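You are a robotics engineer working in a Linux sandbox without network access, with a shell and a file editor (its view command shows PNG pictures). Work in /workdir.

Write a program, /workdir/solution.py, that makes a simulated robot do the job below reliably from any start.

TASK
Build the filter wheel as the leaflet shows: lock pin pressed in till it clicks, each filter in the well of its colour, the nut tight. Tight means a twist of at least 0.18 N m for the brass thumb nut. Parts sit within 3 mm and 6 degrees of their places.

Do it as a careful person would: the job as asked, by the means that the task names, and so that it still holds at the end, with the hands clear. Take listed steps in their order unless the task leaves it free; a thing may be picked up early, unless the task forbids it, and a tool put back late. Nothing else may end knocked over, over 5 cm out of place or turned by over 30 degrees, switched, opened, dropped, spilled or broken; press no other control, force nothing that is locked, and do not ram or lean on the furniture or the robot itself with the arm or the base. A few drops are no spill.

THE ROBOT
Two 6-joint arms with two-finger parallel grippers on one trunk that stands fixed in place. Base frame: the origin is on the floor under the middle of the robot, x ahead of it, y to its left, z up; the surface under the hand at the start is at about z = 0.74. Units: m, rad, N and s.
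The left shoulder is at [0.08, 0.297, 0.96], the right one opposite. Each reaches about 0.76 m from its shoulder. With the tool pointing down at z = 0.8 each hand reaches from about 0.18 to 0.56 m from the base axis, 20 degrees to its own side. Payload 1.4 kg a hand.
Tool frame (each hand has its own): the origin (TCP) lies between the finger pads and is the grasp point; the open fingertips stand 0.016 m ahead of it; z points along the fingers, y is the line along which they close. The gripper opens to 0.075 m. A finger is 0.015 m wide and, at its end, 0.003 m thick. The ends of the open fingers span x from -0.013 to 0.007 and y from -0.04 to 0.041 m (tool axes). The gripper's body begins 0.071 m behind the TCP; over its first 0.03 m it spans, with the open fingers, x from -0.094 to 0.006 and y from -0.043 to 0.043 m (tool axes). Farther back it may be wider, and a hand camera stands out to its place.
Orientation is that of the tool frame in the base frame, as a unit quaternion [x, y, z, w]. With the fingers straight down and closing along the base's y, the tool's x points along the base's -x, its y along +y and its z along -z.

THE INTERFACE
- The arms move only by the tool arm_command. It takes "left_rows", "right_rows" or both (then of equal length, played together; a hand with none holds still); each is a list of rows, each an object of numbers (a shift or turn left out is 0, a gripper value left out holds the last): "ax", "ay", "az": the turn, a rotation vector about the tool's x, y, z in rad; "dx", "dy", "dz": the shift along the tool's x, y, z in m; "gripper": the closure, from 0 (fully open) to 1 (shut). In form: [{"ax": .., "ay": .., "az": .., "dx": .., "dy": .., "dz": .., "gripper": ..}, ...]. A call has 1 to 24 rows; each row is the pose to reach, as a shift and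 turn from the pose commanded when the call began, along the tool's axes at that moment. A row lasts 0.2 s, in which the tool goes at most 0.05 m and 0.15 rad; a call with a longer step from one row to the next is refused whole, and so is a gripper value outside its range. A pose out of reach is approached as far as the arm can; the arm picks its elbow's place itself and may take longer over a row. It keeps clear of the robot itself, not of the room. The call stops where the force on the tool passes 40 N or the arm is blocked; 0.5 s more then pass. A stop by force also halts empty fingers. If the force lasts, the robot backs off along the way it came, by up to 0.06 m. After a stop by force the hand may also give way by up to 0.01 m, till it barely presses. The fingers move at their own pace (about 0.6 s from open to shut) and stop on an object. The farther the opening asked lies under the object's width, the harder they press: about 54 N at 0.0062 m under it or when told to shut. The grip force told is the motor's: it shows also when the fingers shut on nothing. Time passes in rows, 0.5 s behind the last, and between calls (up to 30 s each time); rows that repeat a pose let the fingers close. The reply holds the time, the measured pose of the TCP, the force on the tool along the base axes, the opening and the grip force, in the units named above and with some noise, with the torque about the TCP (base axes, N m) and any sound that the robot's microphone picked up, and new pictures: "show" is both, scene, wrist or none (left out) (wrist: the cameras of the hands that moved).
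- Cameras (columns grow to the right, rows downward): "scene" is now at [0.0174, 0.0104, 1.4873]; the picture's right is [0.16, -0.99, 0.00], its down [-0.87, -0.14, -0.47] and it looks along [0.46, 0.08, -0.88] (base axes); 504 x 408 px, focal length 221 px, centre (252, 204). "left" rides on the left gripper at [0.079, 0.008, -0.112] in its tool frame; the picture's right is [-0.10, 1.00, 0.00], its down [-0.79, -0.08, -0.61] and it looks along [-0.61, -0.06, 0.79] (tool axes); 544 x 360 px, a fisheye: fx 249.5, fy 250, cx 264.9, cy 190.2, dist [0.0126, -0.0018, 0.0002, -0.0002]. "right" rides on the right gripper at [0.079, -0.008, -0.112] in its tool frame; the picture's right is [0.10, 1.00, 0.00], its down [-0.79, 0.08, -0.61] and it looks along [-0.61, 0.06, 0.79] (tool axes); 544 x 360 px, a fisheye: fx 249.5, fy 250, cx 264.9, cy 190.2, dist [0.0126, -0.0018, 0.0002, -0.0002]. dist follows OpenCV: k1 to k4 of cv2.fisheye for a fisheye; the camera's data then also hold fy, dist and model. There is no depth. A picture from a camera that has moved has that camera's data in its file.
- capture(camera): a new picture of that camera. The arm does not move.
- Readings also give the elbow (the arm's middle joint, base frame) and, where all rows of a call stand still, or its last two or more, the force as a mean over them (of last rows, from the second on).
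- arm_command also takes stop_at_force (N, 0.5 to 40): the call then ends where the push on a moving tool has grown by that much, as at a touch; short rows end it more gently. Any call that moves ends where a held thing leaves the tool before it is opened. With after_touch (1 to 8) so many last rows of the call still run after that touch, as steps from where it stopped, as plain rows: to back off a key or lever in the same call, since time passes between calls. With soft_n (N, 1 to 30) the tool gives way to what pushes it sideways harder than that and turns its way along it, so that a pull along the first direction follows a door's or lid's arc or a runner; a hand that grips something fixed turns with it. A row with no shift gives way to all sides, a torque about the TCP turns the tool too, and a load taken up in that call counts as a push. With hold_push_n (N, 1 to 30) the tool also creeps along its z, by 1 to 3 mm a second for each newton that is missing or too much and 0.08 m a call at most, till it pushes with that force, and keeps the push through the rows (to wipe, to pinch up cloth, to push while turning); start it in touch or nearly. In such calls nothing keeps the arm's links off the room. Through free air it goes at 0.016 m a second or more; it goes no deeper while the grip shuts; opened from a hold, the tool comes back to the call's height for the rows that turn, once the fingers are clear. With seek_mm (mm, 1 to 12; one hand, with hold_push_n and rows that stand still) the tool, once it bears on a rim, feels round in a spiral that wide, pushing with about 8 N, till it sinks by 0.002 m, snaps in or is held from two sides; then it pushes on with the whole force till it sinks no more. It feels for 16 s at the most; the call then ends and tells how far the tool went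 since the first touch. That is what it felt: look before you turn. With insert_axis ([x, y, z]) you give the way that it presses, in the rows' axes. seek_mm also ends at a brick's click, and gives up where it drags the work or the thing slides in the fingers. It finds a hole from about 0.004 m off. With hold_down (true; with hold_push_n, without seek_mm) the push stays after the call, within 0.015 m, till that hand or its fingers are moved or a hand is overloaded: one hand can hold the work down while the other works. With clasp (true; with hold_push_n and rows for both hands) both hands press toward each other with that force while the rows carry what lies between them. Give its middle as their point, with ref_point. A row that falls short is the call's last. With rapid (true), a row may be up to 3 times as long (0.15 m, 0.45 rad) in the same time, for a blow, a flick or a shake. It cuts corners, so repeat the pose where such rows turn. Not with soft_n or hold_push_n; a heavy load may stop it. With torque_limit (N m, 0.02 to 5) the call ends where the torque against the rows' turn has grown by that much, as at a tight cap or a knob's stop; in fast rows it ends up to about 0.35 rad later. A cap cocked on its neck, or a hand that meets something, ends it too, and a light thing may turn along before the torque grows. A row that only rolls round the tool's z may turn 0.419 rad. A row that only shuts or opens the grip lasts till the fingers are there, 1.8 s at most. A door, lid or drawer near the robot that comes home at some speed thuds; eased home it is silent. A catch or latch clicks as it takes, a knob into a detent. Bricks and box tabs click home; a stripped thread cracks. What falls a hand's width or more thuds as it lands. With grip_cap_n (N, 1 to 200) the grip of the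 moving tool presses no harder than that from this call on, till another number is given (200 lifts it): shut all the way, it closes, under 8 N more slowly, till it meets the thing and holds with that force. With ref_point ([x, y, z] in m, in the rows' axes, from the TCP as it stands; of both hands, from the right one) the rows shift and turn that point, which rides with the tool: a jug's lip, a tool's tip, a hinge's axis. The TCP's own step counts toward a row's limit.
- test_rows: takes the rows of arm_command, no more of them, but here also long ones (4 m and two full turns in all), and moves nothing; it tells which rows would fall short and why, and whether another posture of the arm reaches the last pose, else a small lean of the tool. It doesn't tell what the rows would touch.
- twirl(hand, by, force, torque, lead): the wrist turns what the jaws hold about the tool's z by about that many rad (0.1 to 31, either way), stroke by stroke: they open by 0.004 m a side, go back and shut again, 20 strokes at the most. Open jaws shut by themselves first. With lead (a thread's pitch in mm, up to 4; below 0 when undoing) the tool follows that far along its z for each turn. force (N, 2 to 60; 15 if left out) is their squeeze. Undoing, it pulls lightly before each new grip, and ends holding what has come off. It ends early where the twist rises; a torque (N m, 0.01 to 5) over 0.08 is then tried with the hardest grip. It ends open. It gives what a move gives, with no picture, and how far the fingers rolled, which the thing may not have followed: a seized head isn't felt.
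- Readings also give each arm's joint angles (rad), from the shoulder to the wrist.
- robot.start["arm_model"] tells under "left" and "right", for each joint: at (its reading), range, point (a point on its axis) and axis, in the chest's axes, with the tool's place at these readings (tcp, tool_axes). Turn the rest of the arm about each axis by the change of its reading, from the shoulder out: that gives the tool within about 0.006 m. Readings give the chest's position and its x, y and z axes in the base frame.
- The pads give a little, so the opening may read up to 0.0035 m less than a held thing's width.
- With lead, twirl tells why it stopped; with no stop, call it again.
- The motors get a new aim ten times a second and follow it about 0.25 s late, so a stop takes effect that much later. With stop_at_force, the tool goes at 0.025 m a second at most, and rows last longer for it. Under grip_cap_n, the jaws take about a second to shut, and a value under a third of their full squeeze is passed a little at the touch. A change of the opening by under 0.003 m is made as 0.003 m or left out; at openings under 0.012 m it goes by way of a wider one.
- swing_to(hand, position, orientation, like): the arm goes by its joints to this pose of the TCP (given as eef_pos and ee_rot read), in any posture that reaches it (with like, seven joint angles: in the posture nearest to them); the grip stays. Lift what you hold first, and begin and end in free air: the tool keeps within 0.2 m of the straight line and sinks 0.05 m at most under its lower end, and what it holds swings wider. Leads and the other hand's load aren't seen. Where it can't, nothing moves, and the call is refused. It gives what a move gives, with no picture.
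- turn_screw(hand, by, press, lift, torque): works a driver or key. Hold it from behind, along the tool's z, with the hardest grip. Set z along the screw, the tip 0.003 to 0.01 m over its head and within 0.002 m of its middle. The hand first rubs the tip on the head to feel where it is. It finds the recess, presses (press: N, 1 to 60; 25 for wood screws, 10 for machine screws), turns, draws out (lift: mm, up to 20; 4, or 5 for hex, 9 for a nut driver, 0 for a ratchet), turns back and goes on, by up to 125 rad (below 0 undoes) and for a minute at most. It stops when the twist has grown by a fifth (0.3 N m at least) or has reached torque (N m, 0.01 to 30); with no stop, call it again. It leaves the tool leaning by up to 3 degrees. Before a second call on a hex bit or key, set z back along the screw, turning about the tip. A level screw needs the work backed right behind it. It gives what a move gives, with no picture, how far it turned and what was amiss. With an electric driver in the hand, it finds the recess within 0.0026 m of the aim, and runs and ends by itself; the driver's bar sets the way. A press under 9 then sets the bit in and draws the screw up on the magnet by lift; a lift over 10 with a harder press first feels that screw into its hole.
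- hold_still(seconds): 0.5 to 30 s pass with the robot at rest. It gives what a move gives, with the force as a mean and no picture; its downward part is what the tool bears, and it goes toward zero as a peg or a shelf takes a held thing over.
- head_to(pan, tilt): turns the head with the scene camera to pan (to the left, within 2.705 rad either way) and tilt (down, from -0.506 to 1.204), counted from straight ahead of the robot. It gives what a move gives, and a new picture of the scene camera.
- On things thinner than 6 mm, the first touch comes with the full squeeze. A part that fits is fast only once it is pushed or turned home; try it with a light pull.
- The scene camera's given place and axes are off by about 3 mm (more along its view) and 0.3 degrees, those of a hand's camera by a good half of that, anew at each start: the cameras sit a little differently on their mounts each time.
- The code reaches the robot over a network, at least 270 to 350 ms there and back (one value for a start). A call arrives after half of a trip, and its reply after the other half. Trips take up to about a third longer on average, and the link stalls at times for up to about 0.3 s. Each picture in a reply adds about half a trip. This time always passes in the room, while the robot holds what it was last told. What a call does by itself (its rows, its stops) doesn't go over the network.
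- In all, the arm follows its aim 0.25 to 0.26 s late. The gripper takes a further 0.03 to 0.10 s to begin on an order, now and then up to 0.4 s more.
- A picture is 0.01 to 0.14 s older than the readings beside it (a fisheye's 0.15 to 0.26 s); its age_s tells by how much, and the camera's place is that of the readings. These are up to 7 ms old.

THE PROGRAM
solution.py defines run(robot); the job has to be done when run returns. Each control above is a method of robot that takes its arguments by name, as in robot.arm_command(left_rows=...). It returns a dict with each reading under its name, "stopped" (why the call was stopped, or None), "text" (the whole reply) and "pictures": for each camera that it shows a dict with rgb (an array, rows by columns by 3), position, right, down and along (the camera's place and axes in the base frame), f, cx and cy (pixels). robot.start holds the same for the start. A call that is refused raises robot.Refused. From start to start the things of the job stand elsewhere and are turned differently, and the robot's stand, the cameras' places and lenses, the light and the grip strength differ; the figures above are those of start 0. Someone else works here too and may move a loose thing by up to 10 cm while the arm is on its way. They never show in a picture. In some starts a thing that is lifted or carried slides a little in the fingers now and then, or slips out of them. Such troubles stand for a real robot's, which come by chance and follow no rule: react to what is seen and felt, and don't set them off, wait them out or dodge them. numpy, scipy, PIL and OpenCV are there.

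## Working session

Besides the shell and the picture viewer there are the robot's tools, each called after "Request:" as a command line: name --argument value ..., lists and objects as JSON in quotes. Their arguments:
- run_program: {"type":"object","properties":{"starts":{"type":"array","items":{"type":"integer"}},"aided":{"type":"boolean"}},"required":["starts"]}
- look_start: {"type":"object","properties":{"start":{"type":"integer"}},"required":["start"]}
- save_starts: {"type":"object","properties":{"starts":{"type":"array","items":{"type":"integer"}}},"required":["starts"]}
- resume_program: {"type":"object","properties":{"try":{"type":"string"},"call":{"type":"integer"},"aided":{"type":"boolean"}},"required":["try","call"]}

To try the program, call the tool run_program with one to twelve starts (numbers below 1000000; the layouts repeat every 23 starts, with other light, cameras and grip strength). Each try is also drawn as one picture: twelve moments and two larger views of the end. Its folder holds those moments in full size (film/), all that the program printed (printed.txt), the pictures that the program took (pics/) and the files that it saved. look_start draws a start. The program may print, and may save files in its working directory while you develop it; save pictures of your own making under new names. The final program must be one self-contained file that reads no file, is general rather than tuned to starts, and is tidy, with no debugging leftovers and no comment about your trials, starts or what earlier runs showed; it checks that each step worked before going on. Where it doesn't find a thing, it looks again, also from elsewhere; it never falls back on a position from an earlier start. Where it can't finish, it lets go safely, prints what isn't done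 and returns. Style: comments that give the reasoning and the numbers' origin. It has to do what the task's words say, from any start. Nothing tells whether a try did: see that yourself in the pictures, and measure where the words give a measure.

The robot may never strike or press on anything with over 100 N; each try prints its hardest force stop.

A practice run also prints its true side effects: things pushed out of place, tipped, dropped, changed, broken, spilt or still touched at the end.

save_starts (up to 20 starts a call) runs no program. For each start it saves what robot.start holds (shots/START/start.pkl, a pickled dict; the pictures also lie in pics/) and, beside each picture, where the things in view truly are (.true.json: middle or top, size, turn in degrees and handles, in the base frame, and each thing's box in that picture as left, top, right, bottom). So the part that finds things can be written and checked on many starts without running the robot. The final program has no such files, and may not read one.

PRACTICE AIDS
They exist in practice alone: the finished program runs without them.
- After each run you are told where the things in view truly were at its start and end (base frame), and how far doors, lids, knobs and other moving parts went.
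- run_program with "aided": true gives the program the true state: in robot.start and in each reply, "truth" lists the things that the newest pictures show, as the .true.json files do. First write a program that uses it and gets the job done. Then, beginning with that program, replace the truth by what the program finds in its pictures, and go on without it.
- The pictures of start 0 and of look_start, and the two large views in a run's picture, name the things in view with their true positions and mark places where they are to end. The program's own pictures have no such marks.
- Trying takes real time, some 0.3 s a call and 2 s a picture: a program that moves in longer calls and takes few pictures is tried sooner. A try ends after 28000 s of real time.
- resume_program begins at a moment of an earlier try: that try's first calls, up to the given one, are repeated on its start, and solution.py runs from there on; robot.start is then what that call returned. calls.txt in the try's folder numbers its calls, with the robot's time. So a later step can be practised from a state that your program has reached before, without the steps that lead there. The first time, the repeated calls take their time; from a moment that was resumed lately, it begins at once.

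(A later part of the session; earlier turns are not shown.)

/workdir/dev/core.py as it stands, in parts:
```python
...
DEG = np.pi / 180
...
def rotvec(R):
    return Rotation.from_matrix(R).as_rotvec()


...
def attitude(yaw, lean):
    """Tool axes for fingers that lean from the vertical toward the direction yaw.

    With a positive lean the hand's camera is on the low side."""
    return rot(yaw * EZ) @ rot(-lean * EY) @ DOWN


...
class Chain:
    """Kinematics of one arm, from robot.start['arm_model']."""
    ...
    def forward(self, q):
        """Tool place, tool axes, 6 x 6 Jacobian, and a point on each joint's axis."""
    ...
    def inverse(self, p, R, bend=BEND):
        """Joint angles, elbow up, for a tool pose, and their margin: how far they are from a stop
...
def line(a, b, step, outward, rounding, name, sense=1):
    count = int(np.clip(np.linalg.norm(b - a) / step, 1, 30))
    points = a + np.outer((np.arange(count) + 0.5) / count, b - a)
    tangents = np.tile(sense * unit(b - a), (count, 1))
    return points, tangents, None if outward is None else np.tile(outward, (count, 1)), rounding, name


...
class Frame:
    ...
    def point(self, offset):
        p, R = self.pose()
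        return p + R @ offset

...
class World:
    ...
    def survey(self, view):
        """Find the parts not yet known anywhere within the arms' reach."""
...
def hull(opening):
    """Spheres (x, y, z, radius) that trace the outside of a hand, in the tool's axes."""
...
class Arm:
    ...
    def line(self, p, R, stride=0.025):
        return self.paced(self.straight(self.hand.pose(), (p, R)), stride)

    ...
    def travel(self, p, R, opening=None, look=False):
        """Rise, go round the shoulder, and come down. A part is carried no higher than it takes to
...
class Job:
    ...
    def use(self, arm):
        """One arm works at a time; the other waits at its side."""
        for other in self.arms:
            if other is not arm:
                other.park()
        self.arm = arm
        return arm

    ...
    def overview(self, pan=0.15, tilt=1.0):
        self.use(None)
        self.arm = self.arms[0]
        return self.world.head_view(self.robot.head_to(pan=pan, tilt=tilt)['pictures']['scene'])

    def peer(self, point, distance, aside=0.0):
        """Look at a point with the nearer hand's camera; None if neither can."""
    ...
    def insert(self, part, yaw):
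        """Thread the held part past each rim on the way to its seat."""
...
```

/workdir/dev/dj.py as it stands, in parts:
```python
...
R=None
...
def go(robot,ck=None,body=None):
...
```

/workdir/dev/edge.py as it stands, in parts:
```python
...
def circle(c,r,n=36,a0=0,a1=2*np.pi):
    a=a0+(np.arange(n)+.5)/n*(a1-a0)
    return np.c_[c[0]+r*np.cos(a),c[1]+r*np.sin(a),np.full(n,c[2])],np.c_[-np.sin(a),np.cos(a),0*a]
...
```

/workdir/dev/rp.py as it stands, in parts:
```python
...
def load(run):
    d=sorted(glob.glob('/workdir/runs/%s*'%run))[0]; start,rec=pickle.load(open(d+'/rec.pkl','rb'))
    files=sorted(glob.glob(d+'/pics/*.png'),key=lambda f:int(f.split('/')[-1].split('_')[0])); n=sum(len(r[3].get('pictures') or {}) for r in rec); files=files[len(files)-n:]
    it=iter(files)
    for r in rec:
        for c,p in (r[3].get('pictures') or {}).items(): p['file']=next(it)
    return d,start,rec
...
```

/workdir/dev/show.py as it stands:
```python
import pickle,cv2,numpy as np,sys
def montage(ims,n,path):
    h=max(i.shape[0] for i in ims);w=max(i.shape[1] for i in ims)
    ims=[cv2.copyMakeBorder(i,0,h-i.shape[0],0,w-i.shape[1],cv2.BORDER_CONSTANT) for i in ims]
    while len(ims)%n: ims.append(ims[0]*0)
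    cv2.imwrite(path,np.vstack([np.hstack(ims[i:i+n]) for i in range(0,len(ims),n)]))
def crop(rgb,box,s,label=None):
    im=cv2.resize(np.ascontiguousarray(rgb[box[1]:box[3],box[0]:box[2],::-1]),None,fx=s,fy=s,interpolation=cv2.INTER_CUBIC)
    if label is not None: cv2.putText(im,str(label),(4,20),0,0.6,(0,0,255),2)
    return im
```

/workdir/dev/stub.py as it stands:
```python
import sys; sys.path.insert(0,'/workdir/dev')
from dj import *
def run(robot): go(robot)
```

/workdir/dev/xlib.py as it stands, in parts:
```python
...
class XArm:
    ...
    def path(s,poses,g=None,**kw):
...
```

```bash
cd /workdir && ./L 030_start2 -a | sed -n '/lower #80/,/#99 /p' | cut -c1-150; for s in 5 9; do echo == $s; ./L 030_start$s | grep -v "confirm #" | sed -n '/FIT pin/,$p' | head -42| cut -c1-150; done
```

```text
  lower #80 bel [ 0.4 -0.1  9.7] t0 true [-0.5  0.3 10. ] t1 agr 0.65 lamp 0.82
  #81  left=20 t 278.8 F [2.9, -1.7, 7.7] open 0.0124 51.9  left hand out of reach, approached as far as the arm can: row 8 (row 8: the arm would meet
  #82  left=24 t 280.5 F [3.5, -1.1, 7.1] open 0.0124 51.7  left hand out of reach, approached as far as the arm can: row 2 (row 2: the arm would meet
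  #83  left=2 t 281.8 F [3.4, -1.7, 8.6] open 0.0124 51.9  
  #84  left=24 t 283.6 F [2.9, 0.1, 8.8] open 0.0124 52.0  left hand out of reach, approached as far as the arm can: row 2 (row 2: the arm would meet 
  #85  left=4 t 285.2 F [1.2, 0.2, 7.9] open 0.0124 52.3  
  #86  left=24 t 287.2 F [3.1, -1.1, 7.9] open 0.0124 52.7  left hand out of reach, approached as far as the arm can: row 3 (row 3: the arm would meet
  #87  left=6 t 289.2 F [2.6, -1.0, 3.4] open 0.0124 52.6  
  #88  left=24 t 291.4 F [0.7, -0.9, 8.2] open 0.0124 52.3  left hand out of reach, approached as far as the arm can: row 4 (row 4: the arm would meet
  #89  left=6 t 293.4 F [2.0, -0.4, 3.0] open 0.0124 52.4  
>> Setback: the pin does not click
RECOVER #89 the pin does not click
  #90  left=4 t 295.7 F [1.7, -0.1, -0.3] open 0.0124 52.0  
  #91  left=6 t 297.7 F [0.5, -0.1, -1.3] open 0.0124 52.0  
  #92  left=6 t 300.3 F [0.3, 1.1, -0.2] open 0.0124 51.9  
  #93  left=24 t 305.9 F [-0.8, -0.6, 1.1] open 0.0124 52.8  
  #94  left=7 t 308.2 F [0.9, -0.3, 0.1] open 0.0124 52.5  
  above #94 bel [  87.2 -105.6  -40.2] t87 true [ 91.1 -99.  -36. ] t83 agr 0.74 lamp 0.81
  #95  left=23 t 314.0 F [-1.6, 0.5, 6.7] open 0.0124 52.4  
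  lower #95 bel [  92.  -104.8  -54.9] t90 true [ 95.9 -97.1 -51. ] t88 agr 0.70 lamp 0.82
  #96  left=6 t 316.4 F [3.0, -2.3, 4.8] open 0.0124 51.6  
  #97  left=4 t 318.2 F [0.7, -0.7, 4.9] open 0.0236 0.5  
  #98  left=3 t 319.7 F [1.5, -0.1, 5.1] open 0.0236 0.2  
  #99  left=9 t 322.6 F [0.1, -0.2, -1.2] open 0.0236 0.1  heard: thud
== 5
FIT pin #65 err [1. 4. 0.]
 pick left merit 1.3 tilt -90>0 to [0.36 0.12 0.81]
  lifted #76 lean -31 open 13.0 agr 0.75 err [2.1 4.9 0.5] tilt 90 true 90
  above #81 bel [ 1.5 -0.3 21.8] t0 true [ 2.1 -0.1 21. ] t2 agr 0.50 lamp 0.84
  lower #82 bel [-0.7 -0.5 10.5] t1 true [ 0.1 -0.  10. ] t1 agr 0.56 lamp 0.82
  press False 1 #83 bel [-1.2 -0.5 10. ] t1 true [ 0.1 -0.  10. ] t1 agr 0.54 lamp 0.81
  above #83 bel [-1.2 -0.5 10. ] t1 true [ 0.1 -0.  10. ] t1 agr 0.54 lamp 0.81
  lower #84 bel [-1.1 -0.6  9.9] t1 true [ 0.1 -0.  10. ] t1 agr 0.50 lamp 0.83
  press False 1 #85 bel [-1.1 -0.6  9.8] t1 true [ 0.1 -0.  10. ] t1 agr 0.54 lamp 0.83
  above #85 bel [-1.1 -0.6  9.8] t1 true [ 0.1 -0.  10. ] t1 agr 0.54 lamp 0.83
  lower #86 bel [-0.6 -0.4  9.7] t1 true [ 0.1 -0.  10. ] t1 agr 0.47 lamp 0.82
  press False 1 #87 bel [-0.5 -0.3  9.6] t1 true [ 0.1 -0.  10. ] t1 agr 0.48 lamp 0.82
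  above #87 bel [-0.5 -0.3  9.6] t1 true [ 0.1 -0.  10. ] t1 agr 0.48 lamp 0.82
  lower #88 bel [-0.6 -0.5 10.1] t1 true [ 0.1 -0.  10. ] t1 agr 0.49 lamp 0.83
  press False 1 #89 bel [-0.7 -0.6  9.6] t1 true [ 0.1 -0.   9. ] t1 agr 0.52 lamp 0.82
  above #89 bel [-0.7 -0.6  9.6] t1 true [ 0.1 -0.   9. ] t1 agr 0.52 lamp 0.82
  lower #90 bel [-0.8  0.   9.4] t1 true [ 0.1 -0.   9. ] t1 agr 0.51 lamp 0.82
  press False 1 #91 bel [-0.8  0.   9.3] t1 true [ 0.1 -0.   9. ] t1 agr 0.50 lamp 0.82
  above #91 bel [-0.8  0.   9.3] t1 true [ 0.1 -0.   9. ] t1 agr 0.50 lamp 0.82
  lower #92 bel [-0.7 -0.5  9.5] t1 true [ 0.1 -0.   9. ] t1 agr 0.48 lamp 0.82
>> Setback: the pin misses the socket
RECOVER #92 the pin misses the socket
  above #96 bel [  16.5 -152.1  -34.5] t87 true [  23.9 -148.9  -28. ] t90 agr 0.68 lamp 0.75
  lower #97 bel [  18.3 -152.7  -57.9] t91 true [  25.8 -150.   -51. ] t94 agr 0.59 lamp 0.77
FIT pin #101 err [1. 3. 0.]
 pick left merit 1.5 tilt -90>0 to [0.36 0.12 0.81]
  lifted #113 lean -37 open 13.0 agr 0.61 err [0.3 2.9 0.3] tilt 90 true 91
  above #117 bel [ 4.1 -6.4 14.3] t3 true [ 4.8 -6.2 14. ] t2 agr 0.53 lamp 0.85
  lower #118 bel [-0.3 -3.  10. ] t1 true [-0.1 -3.  10. ] t1 agr 0.53 lamp 0.83
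  above #119 bel [ 3.6 -6.1 14.2] t2 true [ 4.8 -6.2 14. ] t2 agr 0.53 lamp 0.86
  lower #120 bel [-0.8 -3.6  9.9] t1 true [-0.1 -3.  10. ] t1 agr 0.52 lamp 0.83
  above #121 bel [ 1.7 -5.6 14.6] t2 true [ 2.9 -5.1 15. ] t1 agr 0.53 lamp 0.84
  lower #122 bel [-1.2 -3.2  9.9] t1 true [-0.1 -3.  10. ] t1 agr 0.51 lamp 0.83
  above #123 bel [ 5.3 -7.1 14.3] t3 true [ 6.8 -6.2 14. ] t1 agr 0.50 lamp 0.85
  lower #124 bel [ 0.5 -3.6  9.8] t1 true [ 1.9 -3.1 10. ] t1 agr 0.51 lamp 0.83
  above #125 bel [ 2.2 -4.8 17.5] t2 true [ 3.9 -4.1 17. ] t1 agr 0.55 lamp 0.84
  lower #126 bel [ 0.2 -5.1  9.9] t1 true [ 0.9 -5.  10. ] t1 agr 0.50 lamp 0.83
  above #127 bel [ 2.6 -2.4 17.6] t2 true [ 4.  -2.1 18. ] t1 agr 0.52 lamp 0.84
  lower #128 bel [-1.4 -0.3 13.9] t1 true [ 0.1 -0.  14. ] t2 agr 0.54 lamp 0.83
>> Setback: the pin stays on a rim
RECOVER #128 the pin stays on a rim
  above #133 bel [  15.9 -150.7  -33.9] t88 true [  21.  -145.8  -27. ] t88 agr 0.68 lamp 0.76
== 9
FIT pin #69 err [-3.  5. -1.]
 pick left merit 2.1 tilt -90>-90 to [0.29 0.32 0.75]
  lifted #80 lean -0 open 13.0 agr 0.62 err [-3.   4.1 -0.8] tilt 91 true 90
  above #83 bel [ 114.  -104.7  -32.1] t91 true [ 119.2 -103.1  -24. ] t89 agr 0.64 lamp 0.86
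  lower #84 bel [ 113.5 -102.4  -58.7] t90 true [ 119.1 -100.9  -51. ] t88 agr 0.55 lamp 0.85
FIT pin #88 err [-2.  4. -1.]
 pick left merit 1.4 tilt -90>0 to [0.34 0.18 0.81]
  lifted #99 lean -34 open 13.0 agr 0.75 err [-2.3  3.6  0.2] tilt 89 true 90
  above #104 bel [ 1.6  0.5 22.2] t1 true [ 1.7 -0.2 22. ] t3 agr 0.64 lamp 0.77
  lower #105 bel [-0.2  0.2 10.7] t1 true [-0.6 -0.2 10. ] t2 agr 0.50 lamp 0.76
>> Setback: the pin does not click
RECOVER #112 the pin does not click
  above #118 bel [ 73.5 -31.4 -33.3] t87 true [ 58.2 -13.7 -26. ] t90 agr 0.76 lamp 0.65
  lower #119 bel [ 76.2 -32.6 -59.3] t91 true [ 59.7 -16.3 -51. ] t93 agr 0.72 lamp 0.64
FIT pin #123 err [-4.  2. -0.]
 pick left merit 1.5 tilt -90>0 to [0.34 0.18 0.81]
  lifted #134 lean -37 open 12.7 agr 0.76 err [-2.3  2.7 -0.3] tilt 91 true 90
  above #139 bel [ 1.  -0.2 23.1] t1 true [-17.9   8.1  21. ] t0 agr 0.55 lamp 0.55
  lower #140 bel [-3.2  0.4 15.6] t0 true [-21.5   8.3  14. ] t0 agr 0.45 lamp 0.55
  above #141 bel [ 0.6  0.4 23. ] t0 true [-17.9   8.1  21. ] t1 agr 0.57 lamp 0.55
  lower #142 bel [-2.4  0.8 15.8] t0 true [-20.7   8.8  14. ] t1 agr 0.49 lamp 0.55
  above #143 bel [ 0.4 -0.3 22.3] t1 true [-17.9   8.1  20. ] t1 agr 0.61 lamp 0.55
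  lower #144 bel [-3.7 -1.6 15.9] t2 true [-22.8   6.5  14. ] t3 agr 0.56 lamp 0.56
  above #145 bel [ 2.6  1.  23.1] t1 true [-16.2   9.1  21. ] t1 agr 0.63 lamp 0.55
  lower #146 bel [-1.1  2.  15.9] t0 true [-19.8   9.3  14. ] t1 agr 0.53 lamp 0.55
  above #147 bel [ 3.  -1.4 22.2] t0 true [-15.2   7.4  20. ] t2 agr 0.62 lamp 0.57
  lower #148 bel [-1.5 -2.3 15.9] t2 true [-20.    5.8  14. ] t2 agr 0.60 lamp 0.57
  above #149 bel [-0.1  1.3 22.2] t1 true [-18.4   9.   20. ] t0 agr 0.59 lamp 0.57
  lower #150 bel [-4.2  2.4 15.7] t2 true [-22.5  10.1  14. ] t2 agr 0.59 lamp 0.56
>> Setback: the pin stays on a rim
RECOVER #150 the pin stays on a rim
  above #155 bel [ 74.7 -31.4 -33. ] t91 true [ 60.4 -13.6 -26. ] t90 agr 0.74 lamp 0.66
  lower #156 bel [ 78.  -31.8 -58.5] t89 true [ 62.3 -14.8 -52. ] t89 agr 0.72 lamp 0.68
FIT pin #160 err [-0.  2. -0.]
 pick left merit 1.4 tilt -90>0 to [0.34 0.18 0.81]
  lifted #172 lean -37 open 13.0 agr 0.76 err [-0.4  1.8 -1.1] tilt 92 true 90
  above #177 bel [ 0.8  0.8 23.7] t1 true [-18.4   9.   21. ] t1 agr 0.59 lamp 0.56
  lower #178 bel [-3.2  0.1 15.8] t1 true [-21.5   8.3  14. ] t1 agr 0.51 lamp 0.56
  above #179 bel [ 1.6  0.9 22.7] t1 true [-17.1   8.6  20. ] t1 agr 0.63 lamp 0.56
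  lower #180 bel [-2.  0. 16.] t2 true [-21.    7.5  14. ] t3 agr 0.60 lamp 0.57
  above #181 bel [-16.8   2.2  21.8] t1 true [-19.2   6.3  21. ] t1 agr 0.59 lamp 0.55
  lower #182 bel [-4.2  0.8 14.2] t1 true [-5.6  3.4 14. ] t3 agr 0.59 lamp 0.76
```

```bash
cd /workdir && grep -E '^  #(81|84|88) ' runs/030_start2/log.txt | cut -c1-700; echo; grep -E '^  #(10[6-9]|11[0-2]) ' runs/030_start9/log.txt | cut -c1-600; echo; grep -E '^  #(10[7-9]|110) ' runs/030_start1/log.txt | cut -c1-600; echo;  grep -E '^  #(8[1-5]|11[5-9]) ' runs/030_start5/log.txt | cut -c1-600
```

```text
  #81  left=20 t 278.8 F [2.9, -1.7, 7.7] open 0.0124 51.9  left hand out of reach, approached as far as the arm can: row 8 (row 8: the arm would meet the robot's body; short by 0.003 m and 0.017 rad)
  #84  left=24 t 283.6 F [2.9, 0.1, 8.8] open 0.0124 52.0  left hand out of reach, approached as far as the arm can: row 2 (row 2: the arm would meet the robot's body; short by 0.009 m and 0.035 rad)
  #88  left=24 t 291.4 F [0.7, -0.9, 8.2] open 0.0124 52.3  left hand out of reach, approached as far as the arm can: row 4 (row 4: the arm would meet the robot's body; short by 0.007 m and 0.017 rad)

  #106  left=18 t 346.9 F [0.6, -3.6, -2.8] open 0.013 51.4  
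  #107  left=22 t 352.5 F [0.8, -2.1, -1.8] open 0.013 50.9  
  #108  left=22 t 358.2 F [1.9, -3.3, -3.0] open 0.013 50.9  
  #109  left=24 t 364.2 F [2.3, -0.2, 0.9] open 0.013 50.9  
  #110  left=2 t 365.5 F [1.6, -2.5, -0.4] open 0.013 50.5  
  #111  left=24 t 371.7 F [4.9, -5.2, -5.9] open 0.013 51.2  heard: snap
  #112  left=4 t 373.4 F [5.4, -6.6, -9.0] open 0.013 50.8  

  #107  left=22 t 356.3 F [1.8, -1.1, -0.3] open 0.0129 59.9  
  #108  left=24 t 362.5 F [3.9, -2.4, -3.6] open 0.0129 60.4  
  #109  left=2 t 363.8 F [4.4, -1.9, -3.0] open 0.0129 59.7  
  #110  left=24 t 368.0 F [-6.2, 4.3, 9.9] open 0.0129 60.0 STOP stopped in row 13 (left hand): the arm was blocked; the commanded pose is now the measured one left hand out of reach, approached as far as the arm can: row 12 (row 12: the arm would meet the robot's body; short by 0.003 m and 0.017 rad) | stops so far: 1 | stopped in row 13 (left hand): the arm was blocked; the commanded pose is now the measured one

  #81  left=15 t 269.0 F [-0.3, 1.4, -0.1] open 0.0127 52.6  
  #82  left=22 t 274.8 F [-0.4, -1.1, 3.6] open 0.0127 52.8  
  #83  left=18 t 276.6 F [-0.3, -0.5, 3.5] open 0.0127 52.9  left hand out of reach, approached as far as the arm can: row 3 (row 3: the arm would meet the robot's body; short by 0.012 m and 0.052 rad)
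  #84  left=22 t 281.9 F [-0.1, 0.5, 5.7] open 0.0127 52.8  left hand out of reach, approached as far as the arm can: row 20 (row 20: the arm would meet the robot's body; short by 0.004 m and 0.017 rad)
  #85  left=18 t 283.6 F [-0.3, -0.5, 4.7] open 0.0127 53.1  left hand out of reach, approached as far as the arm can: row 2 (row 2: the arm would meet the robot's body; short by 0.009 m and 0.035 rad)
  #115  left=24 t 379.6 F [0.8, -0.2, -0.1] open 0.013 52.8  
  #116  left=6 t 381.6 F [0.1, 0.7, 0.7] open 0.013 53.0  
  #117  left=15 t 385.9 F [-0.2, -0.6, -0.8] open 0.013 52.8  
  #118  left=22 t 391.7 F [-3.0, 0.0, 7.8] open 0.013 52.7  
  #119  left=16 t 396.2 F [-0.2, -0.6, -0.4] open 0.013 53.4  
```

```bash
cd /workdir && cat > solution.py <<'EOF'
import sys; sys.path.insert(0,'/workdir/dev')
from dj import *
def body(job,R):
    job.world.survey(job.overview()); out=[]
    h=job.parts['holder']
    for a in (0,.7): job.peer(h.point(h.middle),.16,a)
    arm=job.use(job.arms[0]); arm.travel(np.array([.36,.25,.98]),attitude(0,20*DEG))
    rng=np.random.default_rng(0); p0,R0=arm.chain.forward(arm.aim)[:2]; n=0
    while n<500:
        p=np.array([rng.uniform(.2,.42),rng.uniform(-.15,.45),rng.uniform(.7,.95)]); A=attitude(rng.uniform(-120,120)*DEG,rng.uniform(-50,70)*DEG)
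        q,m=arm.chain.inverse(p,A)
        if m<.03: continue
        pts=arm.chain.forward(q)[3]
        if np.hypot(*pts[3][:2])>.36: continue
        n+=1
        row=dict(zip(('dx','dy','dz','ax','ay','az'),np.r_[(p-p0)@R0,rotvec(R0.T@A)].tolist()))
        try: r=R.r.test_rows(left_rows=[row]); t=r['text'] if isinstance(r,dict) else str(r)
        except Exception as e: t='EXC %s'%e
        out.append((p,A,q,t))
    pickle.dump(out,open('body.pkl','wb'))
def run(robot): go(robot,None,body)
EOF
cat dev/pp.py | head -30
```

```text
"""python dev/pp.py RUN:call[,call] ... [-c box] [-s scale] [-n cols]: plain pictures -> tmp/a.png"""
import sys; sys.path.insert(0,'/workdir/dev')
from rp import *
a=sys.argv[1:]; o={'-c':'0,0,544,360','-s':'1','-n':'3'}
for k in list(o):
    if k in a: i=a.index(k); o[k]=a[i+1]; del a[i:i+2]
x0,y0,x1,y1=map(int,o['-c'].split(',')); s=float(o['-s']); ims=[]
for spec in a:
    run,calls=spec.split(':'); d,start,rec=load(run); rec={r[0]:r for r in rec}
    for n in map(int,calls.split(',')):
        for c,p in (rec[n][3].get('pictures') or {}).items():
            im=np.zeros((408,544,3),np.uint8); q=rgb(p)[...,::-1]; im[:q.shape[0],:q.shape[1]]=q
            im=cv2.resize(im[y0:y1,x0:x1],None,fx=s,fy=s,interpolation=cv2.INTER_CUBIC); cv2.putText(im,'%s:%d'%(run[9:],n),(4,16),0,.5,(0,0,255),1); ims.append(im)
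montage(ims,int(o['-n']),'/workdir/tmp/a.png')
```

Request:
run_program --starts '[2]' --aided true

```text
start 2: the program ran to its end; ended at 206 s after 512 calls; force stops 0; side effects: none; picture: runs/031_start2/film.png
truly, at the start (base frame, m): filter viewer lamp middle [0.469, 0.117, 0.792], turned 169.0 degrees; opal diffuser middle [0.354, 0.337, 0.746], turned 56.0 degrees; brass collar middle [0.464, 0.552, 0.747], turned -87.0 degrees; filter turret middle [0.53, 0.427, 0.757], turned 15.0 degrees; red filter cell middle [0.415, -0.052, 0.748], turned -152.0 degrees; orange filter cell middle [0.476, -0.035, 0.748], turned -92.0 degrees; yellow filter cell middle [0.568, -0.081, 0.748], turned -156.0 degrees; green filter cell middle [0.387, -0.133, 0.748], turned 177.0 degrees; blue filter cell middle [0.461, -0.112, 0.748], turned 121.0 degrees; purple filter cell middle [0.676, -0.091, 0.748], turned -174.0 degrees; keeper ring middle [0.521, -0.343, 0.747], turned 155.0 degrees; thick washer middle [0.353, -0.21, 0.745], turned 20.0 degrees; brass thumb nut middle [0.48, -0.251, 0.747], turned 30.0 degrees; lock pin middle [0.339, 0.266, 0.747], turned -160.0 degrees; pin holder middle [0.375, 0.475, 0.75], turned -90.0 degrees
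truly, at the end (base frame, m): filter viewer lamp middle [0.469, 0.117, 0.792], turned 169.0 degrees; opal diffuser middle [0.354, 0.337, 0.746], turned 56.0 degrees; brass collar middle [0.464, 0.552, 0.747], turned -87.0 degrees; filter turret middle [0.53, 0.427, 0.757], turned 15.0 degrees; red filter cell middle [0.415, -0.052, 0.748], turned -152.0 degrees; orange filter cell middle [0.476, -0.035, 0.748], turned -92.0 degrees; yellow filter cell middle [0.568, -0.081, 0.748], turned -156.0 degrees; green filter cell middle [0.387, -0.133, 0.748], turned 177.0 degrees; blue filter cell middle [0.461, -0.112, 0.748], turned 121.0 degrees; purple filter cell middle [0.676, -0.091, 0.748], turned -174.0 degrees; keeper ring middle [0.521, -0.343, 0.747], turned 155.0 degrees; thick washer middle [0.353, -0.21, 0.745], turned 20.0 degrees; brass thumb nut middle [0.48, -0.251, 0.747], turned 30.0 degrees; lock pin middle [0.339, 0.266, 0.747], turned -160.0 degrees; pin holder middle [0.375, 0.475, 0.75], turned -90.0 degrees
ok 0
```

```bash
cd /workdir && cp dev/stub.py solution.py; ./L 031_start2 -a | head -14 | cut -c1-100; python - <<'EOF'
import pickle,collections,re
o=pickle.load(open('/workdir/runs/031_start2/body.pkl','rb'))
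c=collections.Counter(re.sub(r'[-\d.]+','N',t)[:230] for *_,t in o)
for k,v in c.most_common(12): print(v,k)
EOF
python dev/pp.py 031_start2:6,8 -c 170,100,370,280 -s 3 -n 2
```

```text
  #1  left=20 t 4.7 F [0.6, -0.2, 0.5] open 0.0752 0.0  
  #2  right=20 t 9.6 F [-0.6, 2.0, -0.6] open 0.0752 0.1  
  #3 head_to pan=0.15 tilt=1.0 t 10.9 F [-0.2, 0.5, -0.1] open 0.0752 0.1  
  #4  left=14 t 21.8 F [-1.2, -0.9, -0.2] open 0.0752 0.0  
  #5  left=8 t 24.3 F [0.6, -0.3, -0.2] open 0.0752 0.0  
  #6  left=6 t 26.6 F [-0.6, -0.7, -0.3] open 0.0752 0.0  
  #7  left=14 t 30.2 F [1.4, 0.5, -0.4] open 0.0752 0.1  
  #8  left=8 t 32.6 F [-0.3, -0.5, 0.4] open 0.0752 0.0  
  #9  left=6 t 34.9 F [0.8, 0.7, 0.6] open 0.0752 0.1  
  #10  left=20 t 39.9 F [0.9, 0.4, 0.3] open 0.0752 0.0  
  #11  left=17 t 204.2 F [0.2, -0.4, -0.6] open 0.0752 0.0  
  #12 head_to pan=0.15 tilt=1.0 t 205.6 F [0.3, -0.8, 0.7] open 0.0752 0.0  
END ok done 0 calls 12 real 195 | col [  89.9 -426.1  -38. ] t0 dif [ 156.9 -142.   -38. ] t0 tur [ 
404 every row is in reach
66 left hand would fall short: row N (row N: the arm would meet the robot's body; short by N m and N rad; no clear posture reaches the last pose from here; it does with the tool turned by [N, N, N] rad about the base axes)
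22 left hand would fall short: row N (row N: the arm would meet the robot's body; short by N m and N rad; no clear posture reaches the last pose from here)
8 left hand would fall short: row N (row N: the arm would meet the robot's body; short by N m and N rad; another posture of the arm reaches the last pose)
```

```bash
cd /workdir && python dev/pp.py 031_start2:6,9 -c 170,100,370,280 -s 3 -n 2; cat > tmp/b1.py <<'EOF'
import sys; sys.path.insert(0,'/workdir/dev')
from dv import *
import re
o=pickle.load(open('/workdir/runs/031_start2/body.pkl','rb'))
start=pickle.load(open('/workdir/runs/031_start2/rec.pkl','rb'))[0]
ch=Chain(start,'left')
X=[];Y=[]
for p,A,q,t in o:
    pts=ch.forward(q)[3]; X.append(np.r_[pts[2],pts[3],p+A@ch.rest[5],p+A@[.082,0,-.114],p]); Y.append('body' in t)
X=np.array(X);Y=np.array(Y)
im=np.full((600,1500,3),255,np.uint8)
for k,(i,nm) in enumerate(((3,'j4'),(6,'wrist'),(9,'cam'))):
    for x,y in zip(X,Y):
        cv2.circle(im,(k*500+int(250-(x[i+1]-.1)*700),int(550-x[i]*1200)),3,(0,0,255) if y else (0,160,0),-1)
    for g in np.arange(0,.45,.05): cv2.line(im,(k*500,int(550-g*1200)),(k*500+490,int(550-g*1200)),(200,200,200)); cv2.putText(im,'%.2f'%g,(k*500,int(550-g*1200)),0,.4,(0,0,0))
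    for g in np.arange(-.2,.45,.1): cv2.putText(im,'%.1f'%g,(k*500+int(240-(g-.1)*700),580),0,.4,(0,0,0))
    cv2.putText(im,nm,(k*500+200,20),0,.6,(0,0,0))
cv2.imwrite('/workdir/tmp/b.png',im)
print(ch.shoulder,ch.rest[3],ch.rest[4],ch.rest[5],ch.low,ch.high)
EOF
python tmp/b1.py
```

```text
[0.06 0.3  0.92] [[0.06 0.3  0.92]
 [0.08 0.3  0.96]
 [0.15 0.3  1.21]
 [0.4  0.3  1.24]
 [0.44 0.3  1.17]
 [0.4  0.3  1.14]] [0.4  0.3  1.17] [-0.04 -0.   -0.17] [-2.58 -1.54  0.03 -1.54  0.03 -2.06] [3.02 2.06 3.05 1.54 3.11 2.06]Traceback (most recent call last):
  File "/workdir/dev/pp.py", line 14, in <module>
    montage(ims,int(o['-n']),'/workdir/tmp/a.png')
    ~~~~~~~^^^^^^^^^^^^^^^^^^^^^^^^^^^^^^^^^^^^^^^
  File "/workdir/dev/show.py", line 3, in montage
    h=max(i.shape[0] for i in ims);w=max(i.shape[1] for i in ims)
ValueError: max() iterable argument is empty
```

View /workdir/tmp/a.png

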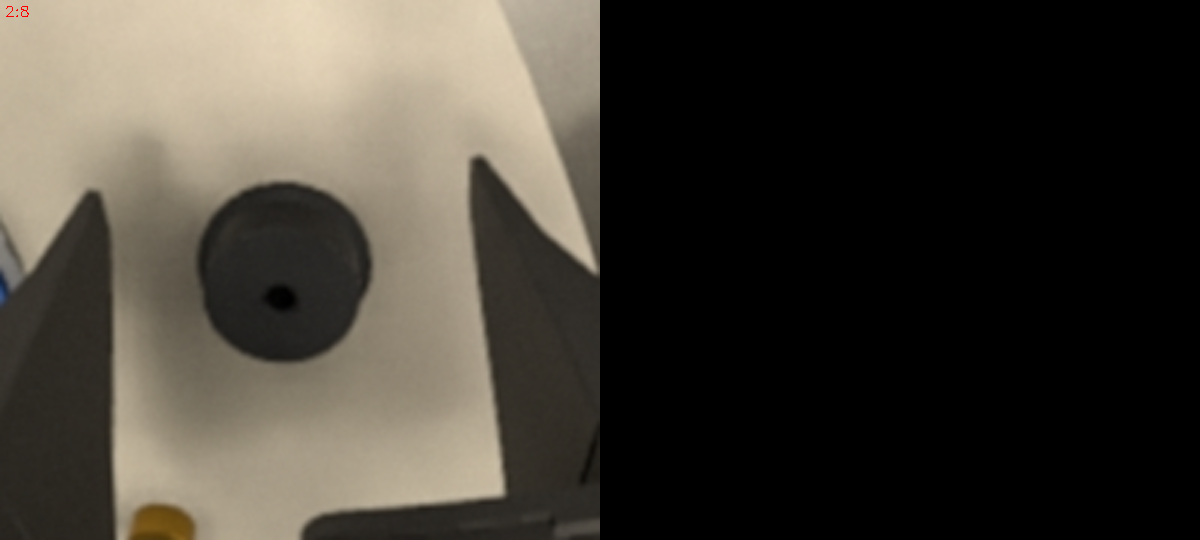

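View /workdir/tmp/b.png

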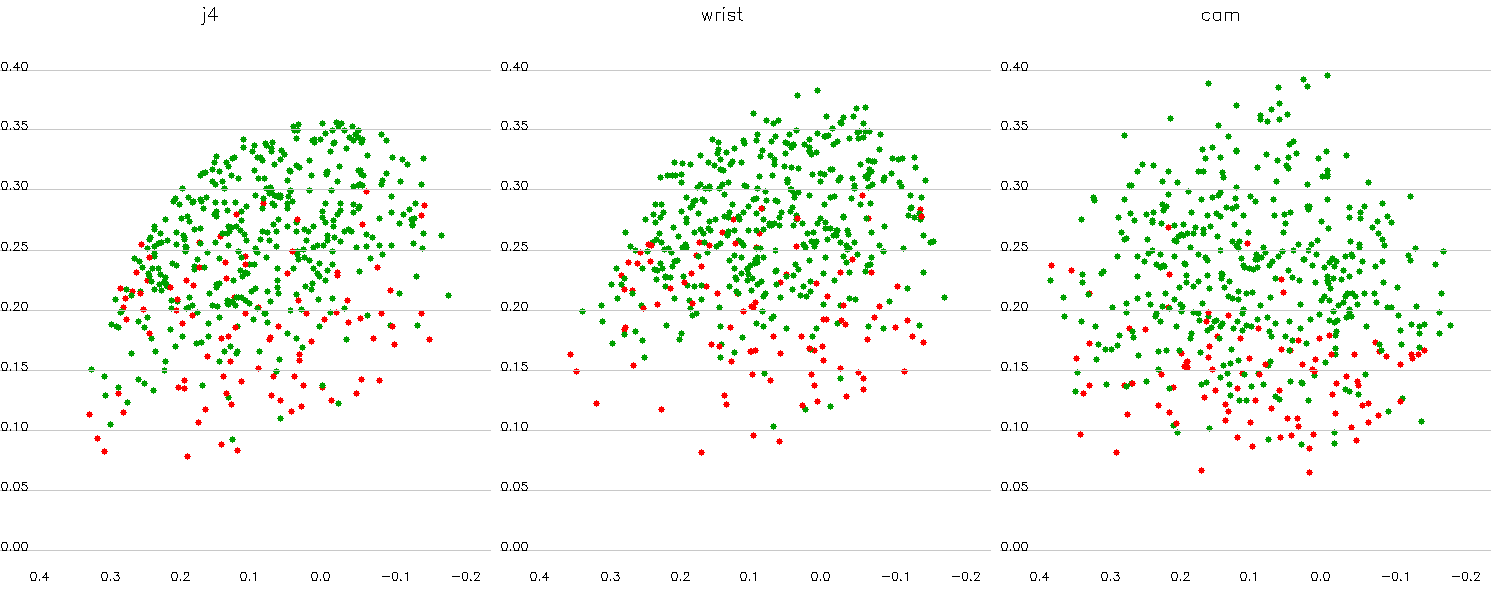

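```bash
cd /workdir && cat >> tmp/b1.py <<'EOF'
im=np.full((520,1500,3),255,np.uint8)
C=X[:,9:12]; rs=np.hypot(*(C[:,:2]-ch.shoulder[:2]).T)
for k,(u,v,nm,sel) in enumerate(((rs,C[:,2],'cam r_shoulder / z, y>.12',C[:,1]>.12),(C[:,0],C[:,2],'cam x / z, rs>.22',rs>.22),(X[:,3],X[:,5],'j4 x / z, rs>.22',rs>.22))):
    for a,b,y in zip(u[sel],v[sel],Y[sel]): cv2.circle(im,(k*500+int(a*1200),int(500-(b-.7)*900)),3,(0,0,255) if y else (0,160,0),-1)
    for g in np.arange(0,.4,.05): cv2.line(im,(k*500+int(g*1200),30),(k*500+int(g*1200),500),(200,200,200)); cv2.putText(im,'%.2f'%g,(k*500+int(g*1200),515),0,.4,(0,0,0))
    for g in np.arange(.7,1.25,.1): cv2.putText(im,'%.1f'%g,(k*500,int(500-(g-.7)*900)),0,.4,(0,0,0))
    cv2.putText(im,nm,(k*500+100,20),0,.6,(0,0,0))
cv2.imwrite('/workdir/tmp/b.png',im)
EOF
python tmp/b1.py >/dev/null
```

```text
(no output)
```

View /workdir/tmp/b.png

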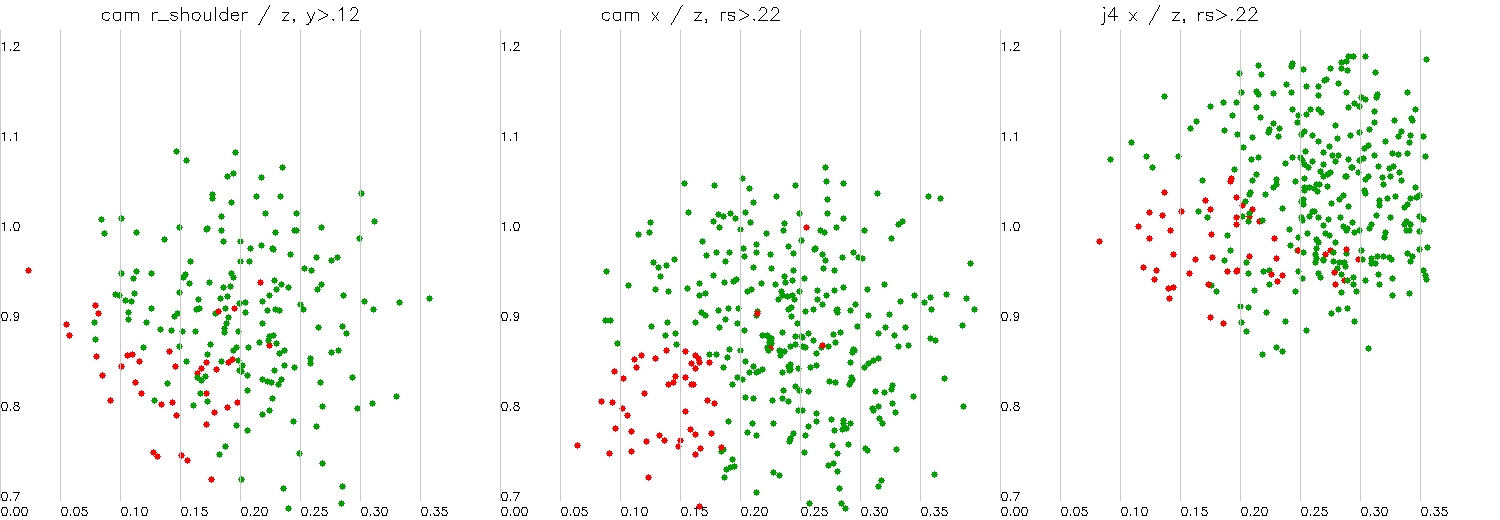

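```bash
cd /workdir && cat >> tmp/b1.py <<'EOF'
H=hull(.04)
P=np.array([p+H[:,:3]@A.T for p,A,q,t in o])
best=[]
for x0 in np.arange(.1,.2,.005):
  for z0 in np.arange(.8,.9,.005):
    d=np.stack([P[...,0]-x0,P[...,2]-z0],-1); g=(np.linalg.norm(np.maximum(d,0),axis=-1)+np.minimum(d.max(-1),0)-H[:,3]).min(1)
    best.append((np.sum((g<0)!=Y),x0,z0,g))
best.sort(key=lambda b:b[0]); e,x0,z0,g=best[0]; print([(b[0],round(b[1],3),round(b[2],3)) for b in best[:5]])
for i in np.flatnonzero((g<0)!=Y):
    p,A,q,t=o[i]; print(Y[i],'gap %.0f'%(g[i]*1e3),'cam',X[i,9:12].round(2),'j4',X[i,3:6].round(2),'p',p.round(2),'q',q.round(1), 'other' if 'another' in t else '',re.findall(r'short by ([\d.]+)',t))
EOF
python tmp/b1.py | tail -n +7
```

```text
[(np.int64(19), np.float64(0.155), np.float64(0.845)), (np.int64(21), np.float64(0.15), np.float64(0.845)), (np.int64(22), np.float64(0.155), np.float64(0.84)), (np.int64(22), np.float64(0.16), np.float64(0.845)), (np.int64(23), np.float64(0.155), np.float64(0.85))]
True gap 26 cam [0.1  0.34 0.9 ] j4 [0.08 0.31 1.09] p [0.2  0.25 0.89] q [-0.3 -1.2  2.9  0.9  0.8 -0.8]  ['0.075']
True gap 10 cam [0.21 0.33 0.74] j4 [0.2  0.28 0.94] p [0.22 0.19 0.72] q [ 0.1  0.5  2.9 -0.4  0.8 -1.3]  ['0.013']
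True gap 1 cam [0.27 0.22 0.87] j4 [0.21 0.12 1.02] p [0.22 0.13 0.78] q [ 0.9  0.2  2.5  0.4  1.4 -1.2]  ['0.034']
True gap 6 cam [0.23 0.21 0.8 ] j4 [0.2  0.18 0.99] p [0.2  0.08 0.78] q [ 0.7  0.2  2.7 -0.2  0.9 -0.9]  ['0.046']
False gap -1 cam [0.18 0.03 0.75] j4 [0.18 0.05 0.93] p [ 0.26 -0.09  0.75] q [ 1.1  0.7  2.3 -0.7  1.6  0.1]  []
True gap 22 cam [0.24 0.38 0.91] j4 [0.22 0.27 1.06] p [0.22 0.29 0.81] q [ 0.2 -0.2  2.7  0.6  1.4 -1.5]  ['0.007']
True gap 17 cam [0.26 0.1  1.  ] j4 [ 0.21 -0.04  1.01] p [0.27 0.12 0.86] q [ 1.2  0.6  1.9  1.2  2.2 -0.8]  ['0.007']
True gap 47 cam [0.13 0.34 0.92] j4 [0.09 0.32 1.09] p [0.25 0.4  0.93] q [-0.5 -1.1  2.9  0.3  1.6  0. ] other ['0.044']
False gap -0 cam [0.21 0.1  0.71] j4 [0.21 0.13 0.89] p [0.34 0.04 0.71] q [ 0.9  0.8  2.5 -1.1  1.9  0.2]  []
True gap 14 cam [0.11 0.28 0.88] j4 [0.22 0.28 1.03] p [0.21 0.28 0.78] q [ 0.1 -0.1  2.8  0.3  1.6  0.2]  ['0.013']
True gap 17 cam [0.2  0.13 0.94] j4 [0.25 0.25 1.01] p [0.2  0.15 0.8 ] q [0.2 0.2 2.6 0.4 1.1 1.4]  ['0.014']
True gap 10 cam [0.23 0.35 0.91] j4 [0.2  0.25 1.07] p [0.2  0.25 0.82] q [ 0.3 -0.3  2.7  0.7  1.3 -1.5]  ['0.019']
True gap 65 cam [0.08 0.29 0.95] j4 [0.11 0.28 1.13] p [0.21 0.25 0.91] q [ 0.3 -0.9  2.7  0.8  1.6  0. ]  ['0.06']
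False gap -6 cam [0.18 0.18 0.82] j4 [0.21 0.12 0.98] p [0.24 0.08 0.74] q [ 0.9  0.4  2.5 -0.1  1.5 -0.2]  []
True gap 2 cam [0.2  0.16 0.81] j4 [0.18 0.13 0.99] p [0.21 0.02 0.77] q [ 1.   0.3  2.6 -0.4  1.2 -0.4]  ['0.062']
False gap -10 cam [ 0.19 -0.19  0.72] j4 [ 0.21 -0.18  0.93] p [ 0.32 -0.14  0.73] q [1.3 1.3 0.9 1.  2.6 1.7]  []
True gap 5 cam [0.18 0.25 0.81] j4 [0.21 0.26 0.98] p [0.32 0.24 0.76] q [ 0.3  0.2  2.8 -0.5  1.7  0.2]  ['0.004']
True gap 39 cam [0.14 0.33 0.91] j4 [0.11 0.33 1.09] p [0.24 0.43 0.9 ] q [-0.5 -0.9  2.9  0.3  1.8  0.2] other ['0.059']
True gap 6 cam [0.19 0.16 0.85] j4 [0.22 0.21 1.05] p [0.26 0.28 0.82] q [ 0.5 -0.1  2.7  0.6  2.3  1.6]  ['0.01']
```

```bash
cd /workdir && cat > tmp/b2.py <<'EOF'
import sys; sys.path.insert(0,'/workdir/dev')
from dv import *
import re
o=pickle.load(open('/workdir/runs/031_start2/body.pkl','rb'))
start=pickle.load(open('/workdir/runs/031_start2/rec.pkl','rb'))[0]
ch=Chain(start,'left'); H=hull(.04); Y=np.array(['body' in t for *_,t in o])
P=np.array([p+H[:,:3]@A.T for p,A,q,t in o])
d=np.stack([P[...,0]-.155,P[...,2]-.845],-1); g=(np.linalg.norm(np.maximum(d,0),axis=-1)+np.minimum(d.max(-1),0)-H[:,3]).min(1)
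g2=[]
for (p,A,q,t),S in zip(o,P):
    a,b=ch.forward(q)[3][1:3]; k=np.clip((S-a)@(b-a)/((b-a)@(b-a)),-.3,1); g2.append((np.linalg.norm(S-a-k[:,None]*(b-a),axis=1)-H[:,3]).min())
g2=np.array(g2)
for i in np.flatnonzero(Y&(g>0)): print('gap %.0f upper %.0f q3 %.2f'%(g[i]*1e3,g2[i]*1e3,o[i][2][2]),o[i][0].round(2))
for m in (0,.005,.01,.015,.02,.025,.03):
    for u in (.04,.05,.06): print(m,u,'missed',np.sum(Y&(g>m)&(g2>u)),'over',np.sum(~Y&((g<m)|(g2<u))),end=' | ')
    print()
EOF
python tmp/b2.py
```

```text
gap 26 upper -17 q3 2.88 [0.2  0.25 0.89]
gap 10 upper 88 q3 2.90 [0.22 0.19 0.72]
gap 1 upper 144 q3 2.49 [0.22 0.13 0.78]
gap 6 upper 114 q3 2.74 [0.2  0.08 0.78]
gap 22 upper 78 q3 2.72 [0.22 0.29 0.81]
gap 17 upper 164 q3 1.87 [0.27 0.12 0.86]
gap 47 upper -9 q3 2.87 [0.25 0.4  0.93]
gap 14 upper 6 q3 2.78 [0.21 0.28 0.78]
gap 17 upper 118 q3 2.65 [0.2  0.15 0.8 ]
gap 10 upper 60 q3 2.72 [0.2  0.25 0.82]
gap 65 upper -18 q3 2.70 [0.21 0.25 0.91]
gap 2 upper 129 q3 2.63 [0.21 0.02 0.77]
gap 5 upper 86 q3 2.83 [0.32 0.24 0.76]
gap 39 upper -18 q3 2.86 [0.24 0.43 0.9 ]
gap 6 upper 105 q3 2.65 [0.26 0.28 0.82]
0 0.04 missed 10 over 15 | 0 0.05 missed 10 over 18 | 0 0.06 missed 9 over 19 | 
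0.005 0.04 missed 7 over 26 | 0.005 0.05 missed 7 over 29 | 0.005 0.06 missed 6 over 30 | 
0.01 0.04 missed 4 over 34 | 0.01 0.05 missed 4 over 37 | 0.01 0.06 missed 3 over 38 | 
0.015 0.04 missed 3 over 40 | 0.015 0.05 missed 3 over 43 | 0.015 0.06 missed 3 over 44 | 
0.02 0.04 missed 1 over 49 | 0.02 0.05 missed 1 over 52 | 0.02 0.06 missed 1 over 53 | 
0.025 0.04 missed 0 over 65 | 0.025 0.05 missed 0 over 68 | 0.025 0.06 missed 0 over 69 | 
0.03 0.04 missed 0 over 79 | 0.03 0.05 missed 0 over 82 | 0.03 0.06 missed 0 over 83 | 
```

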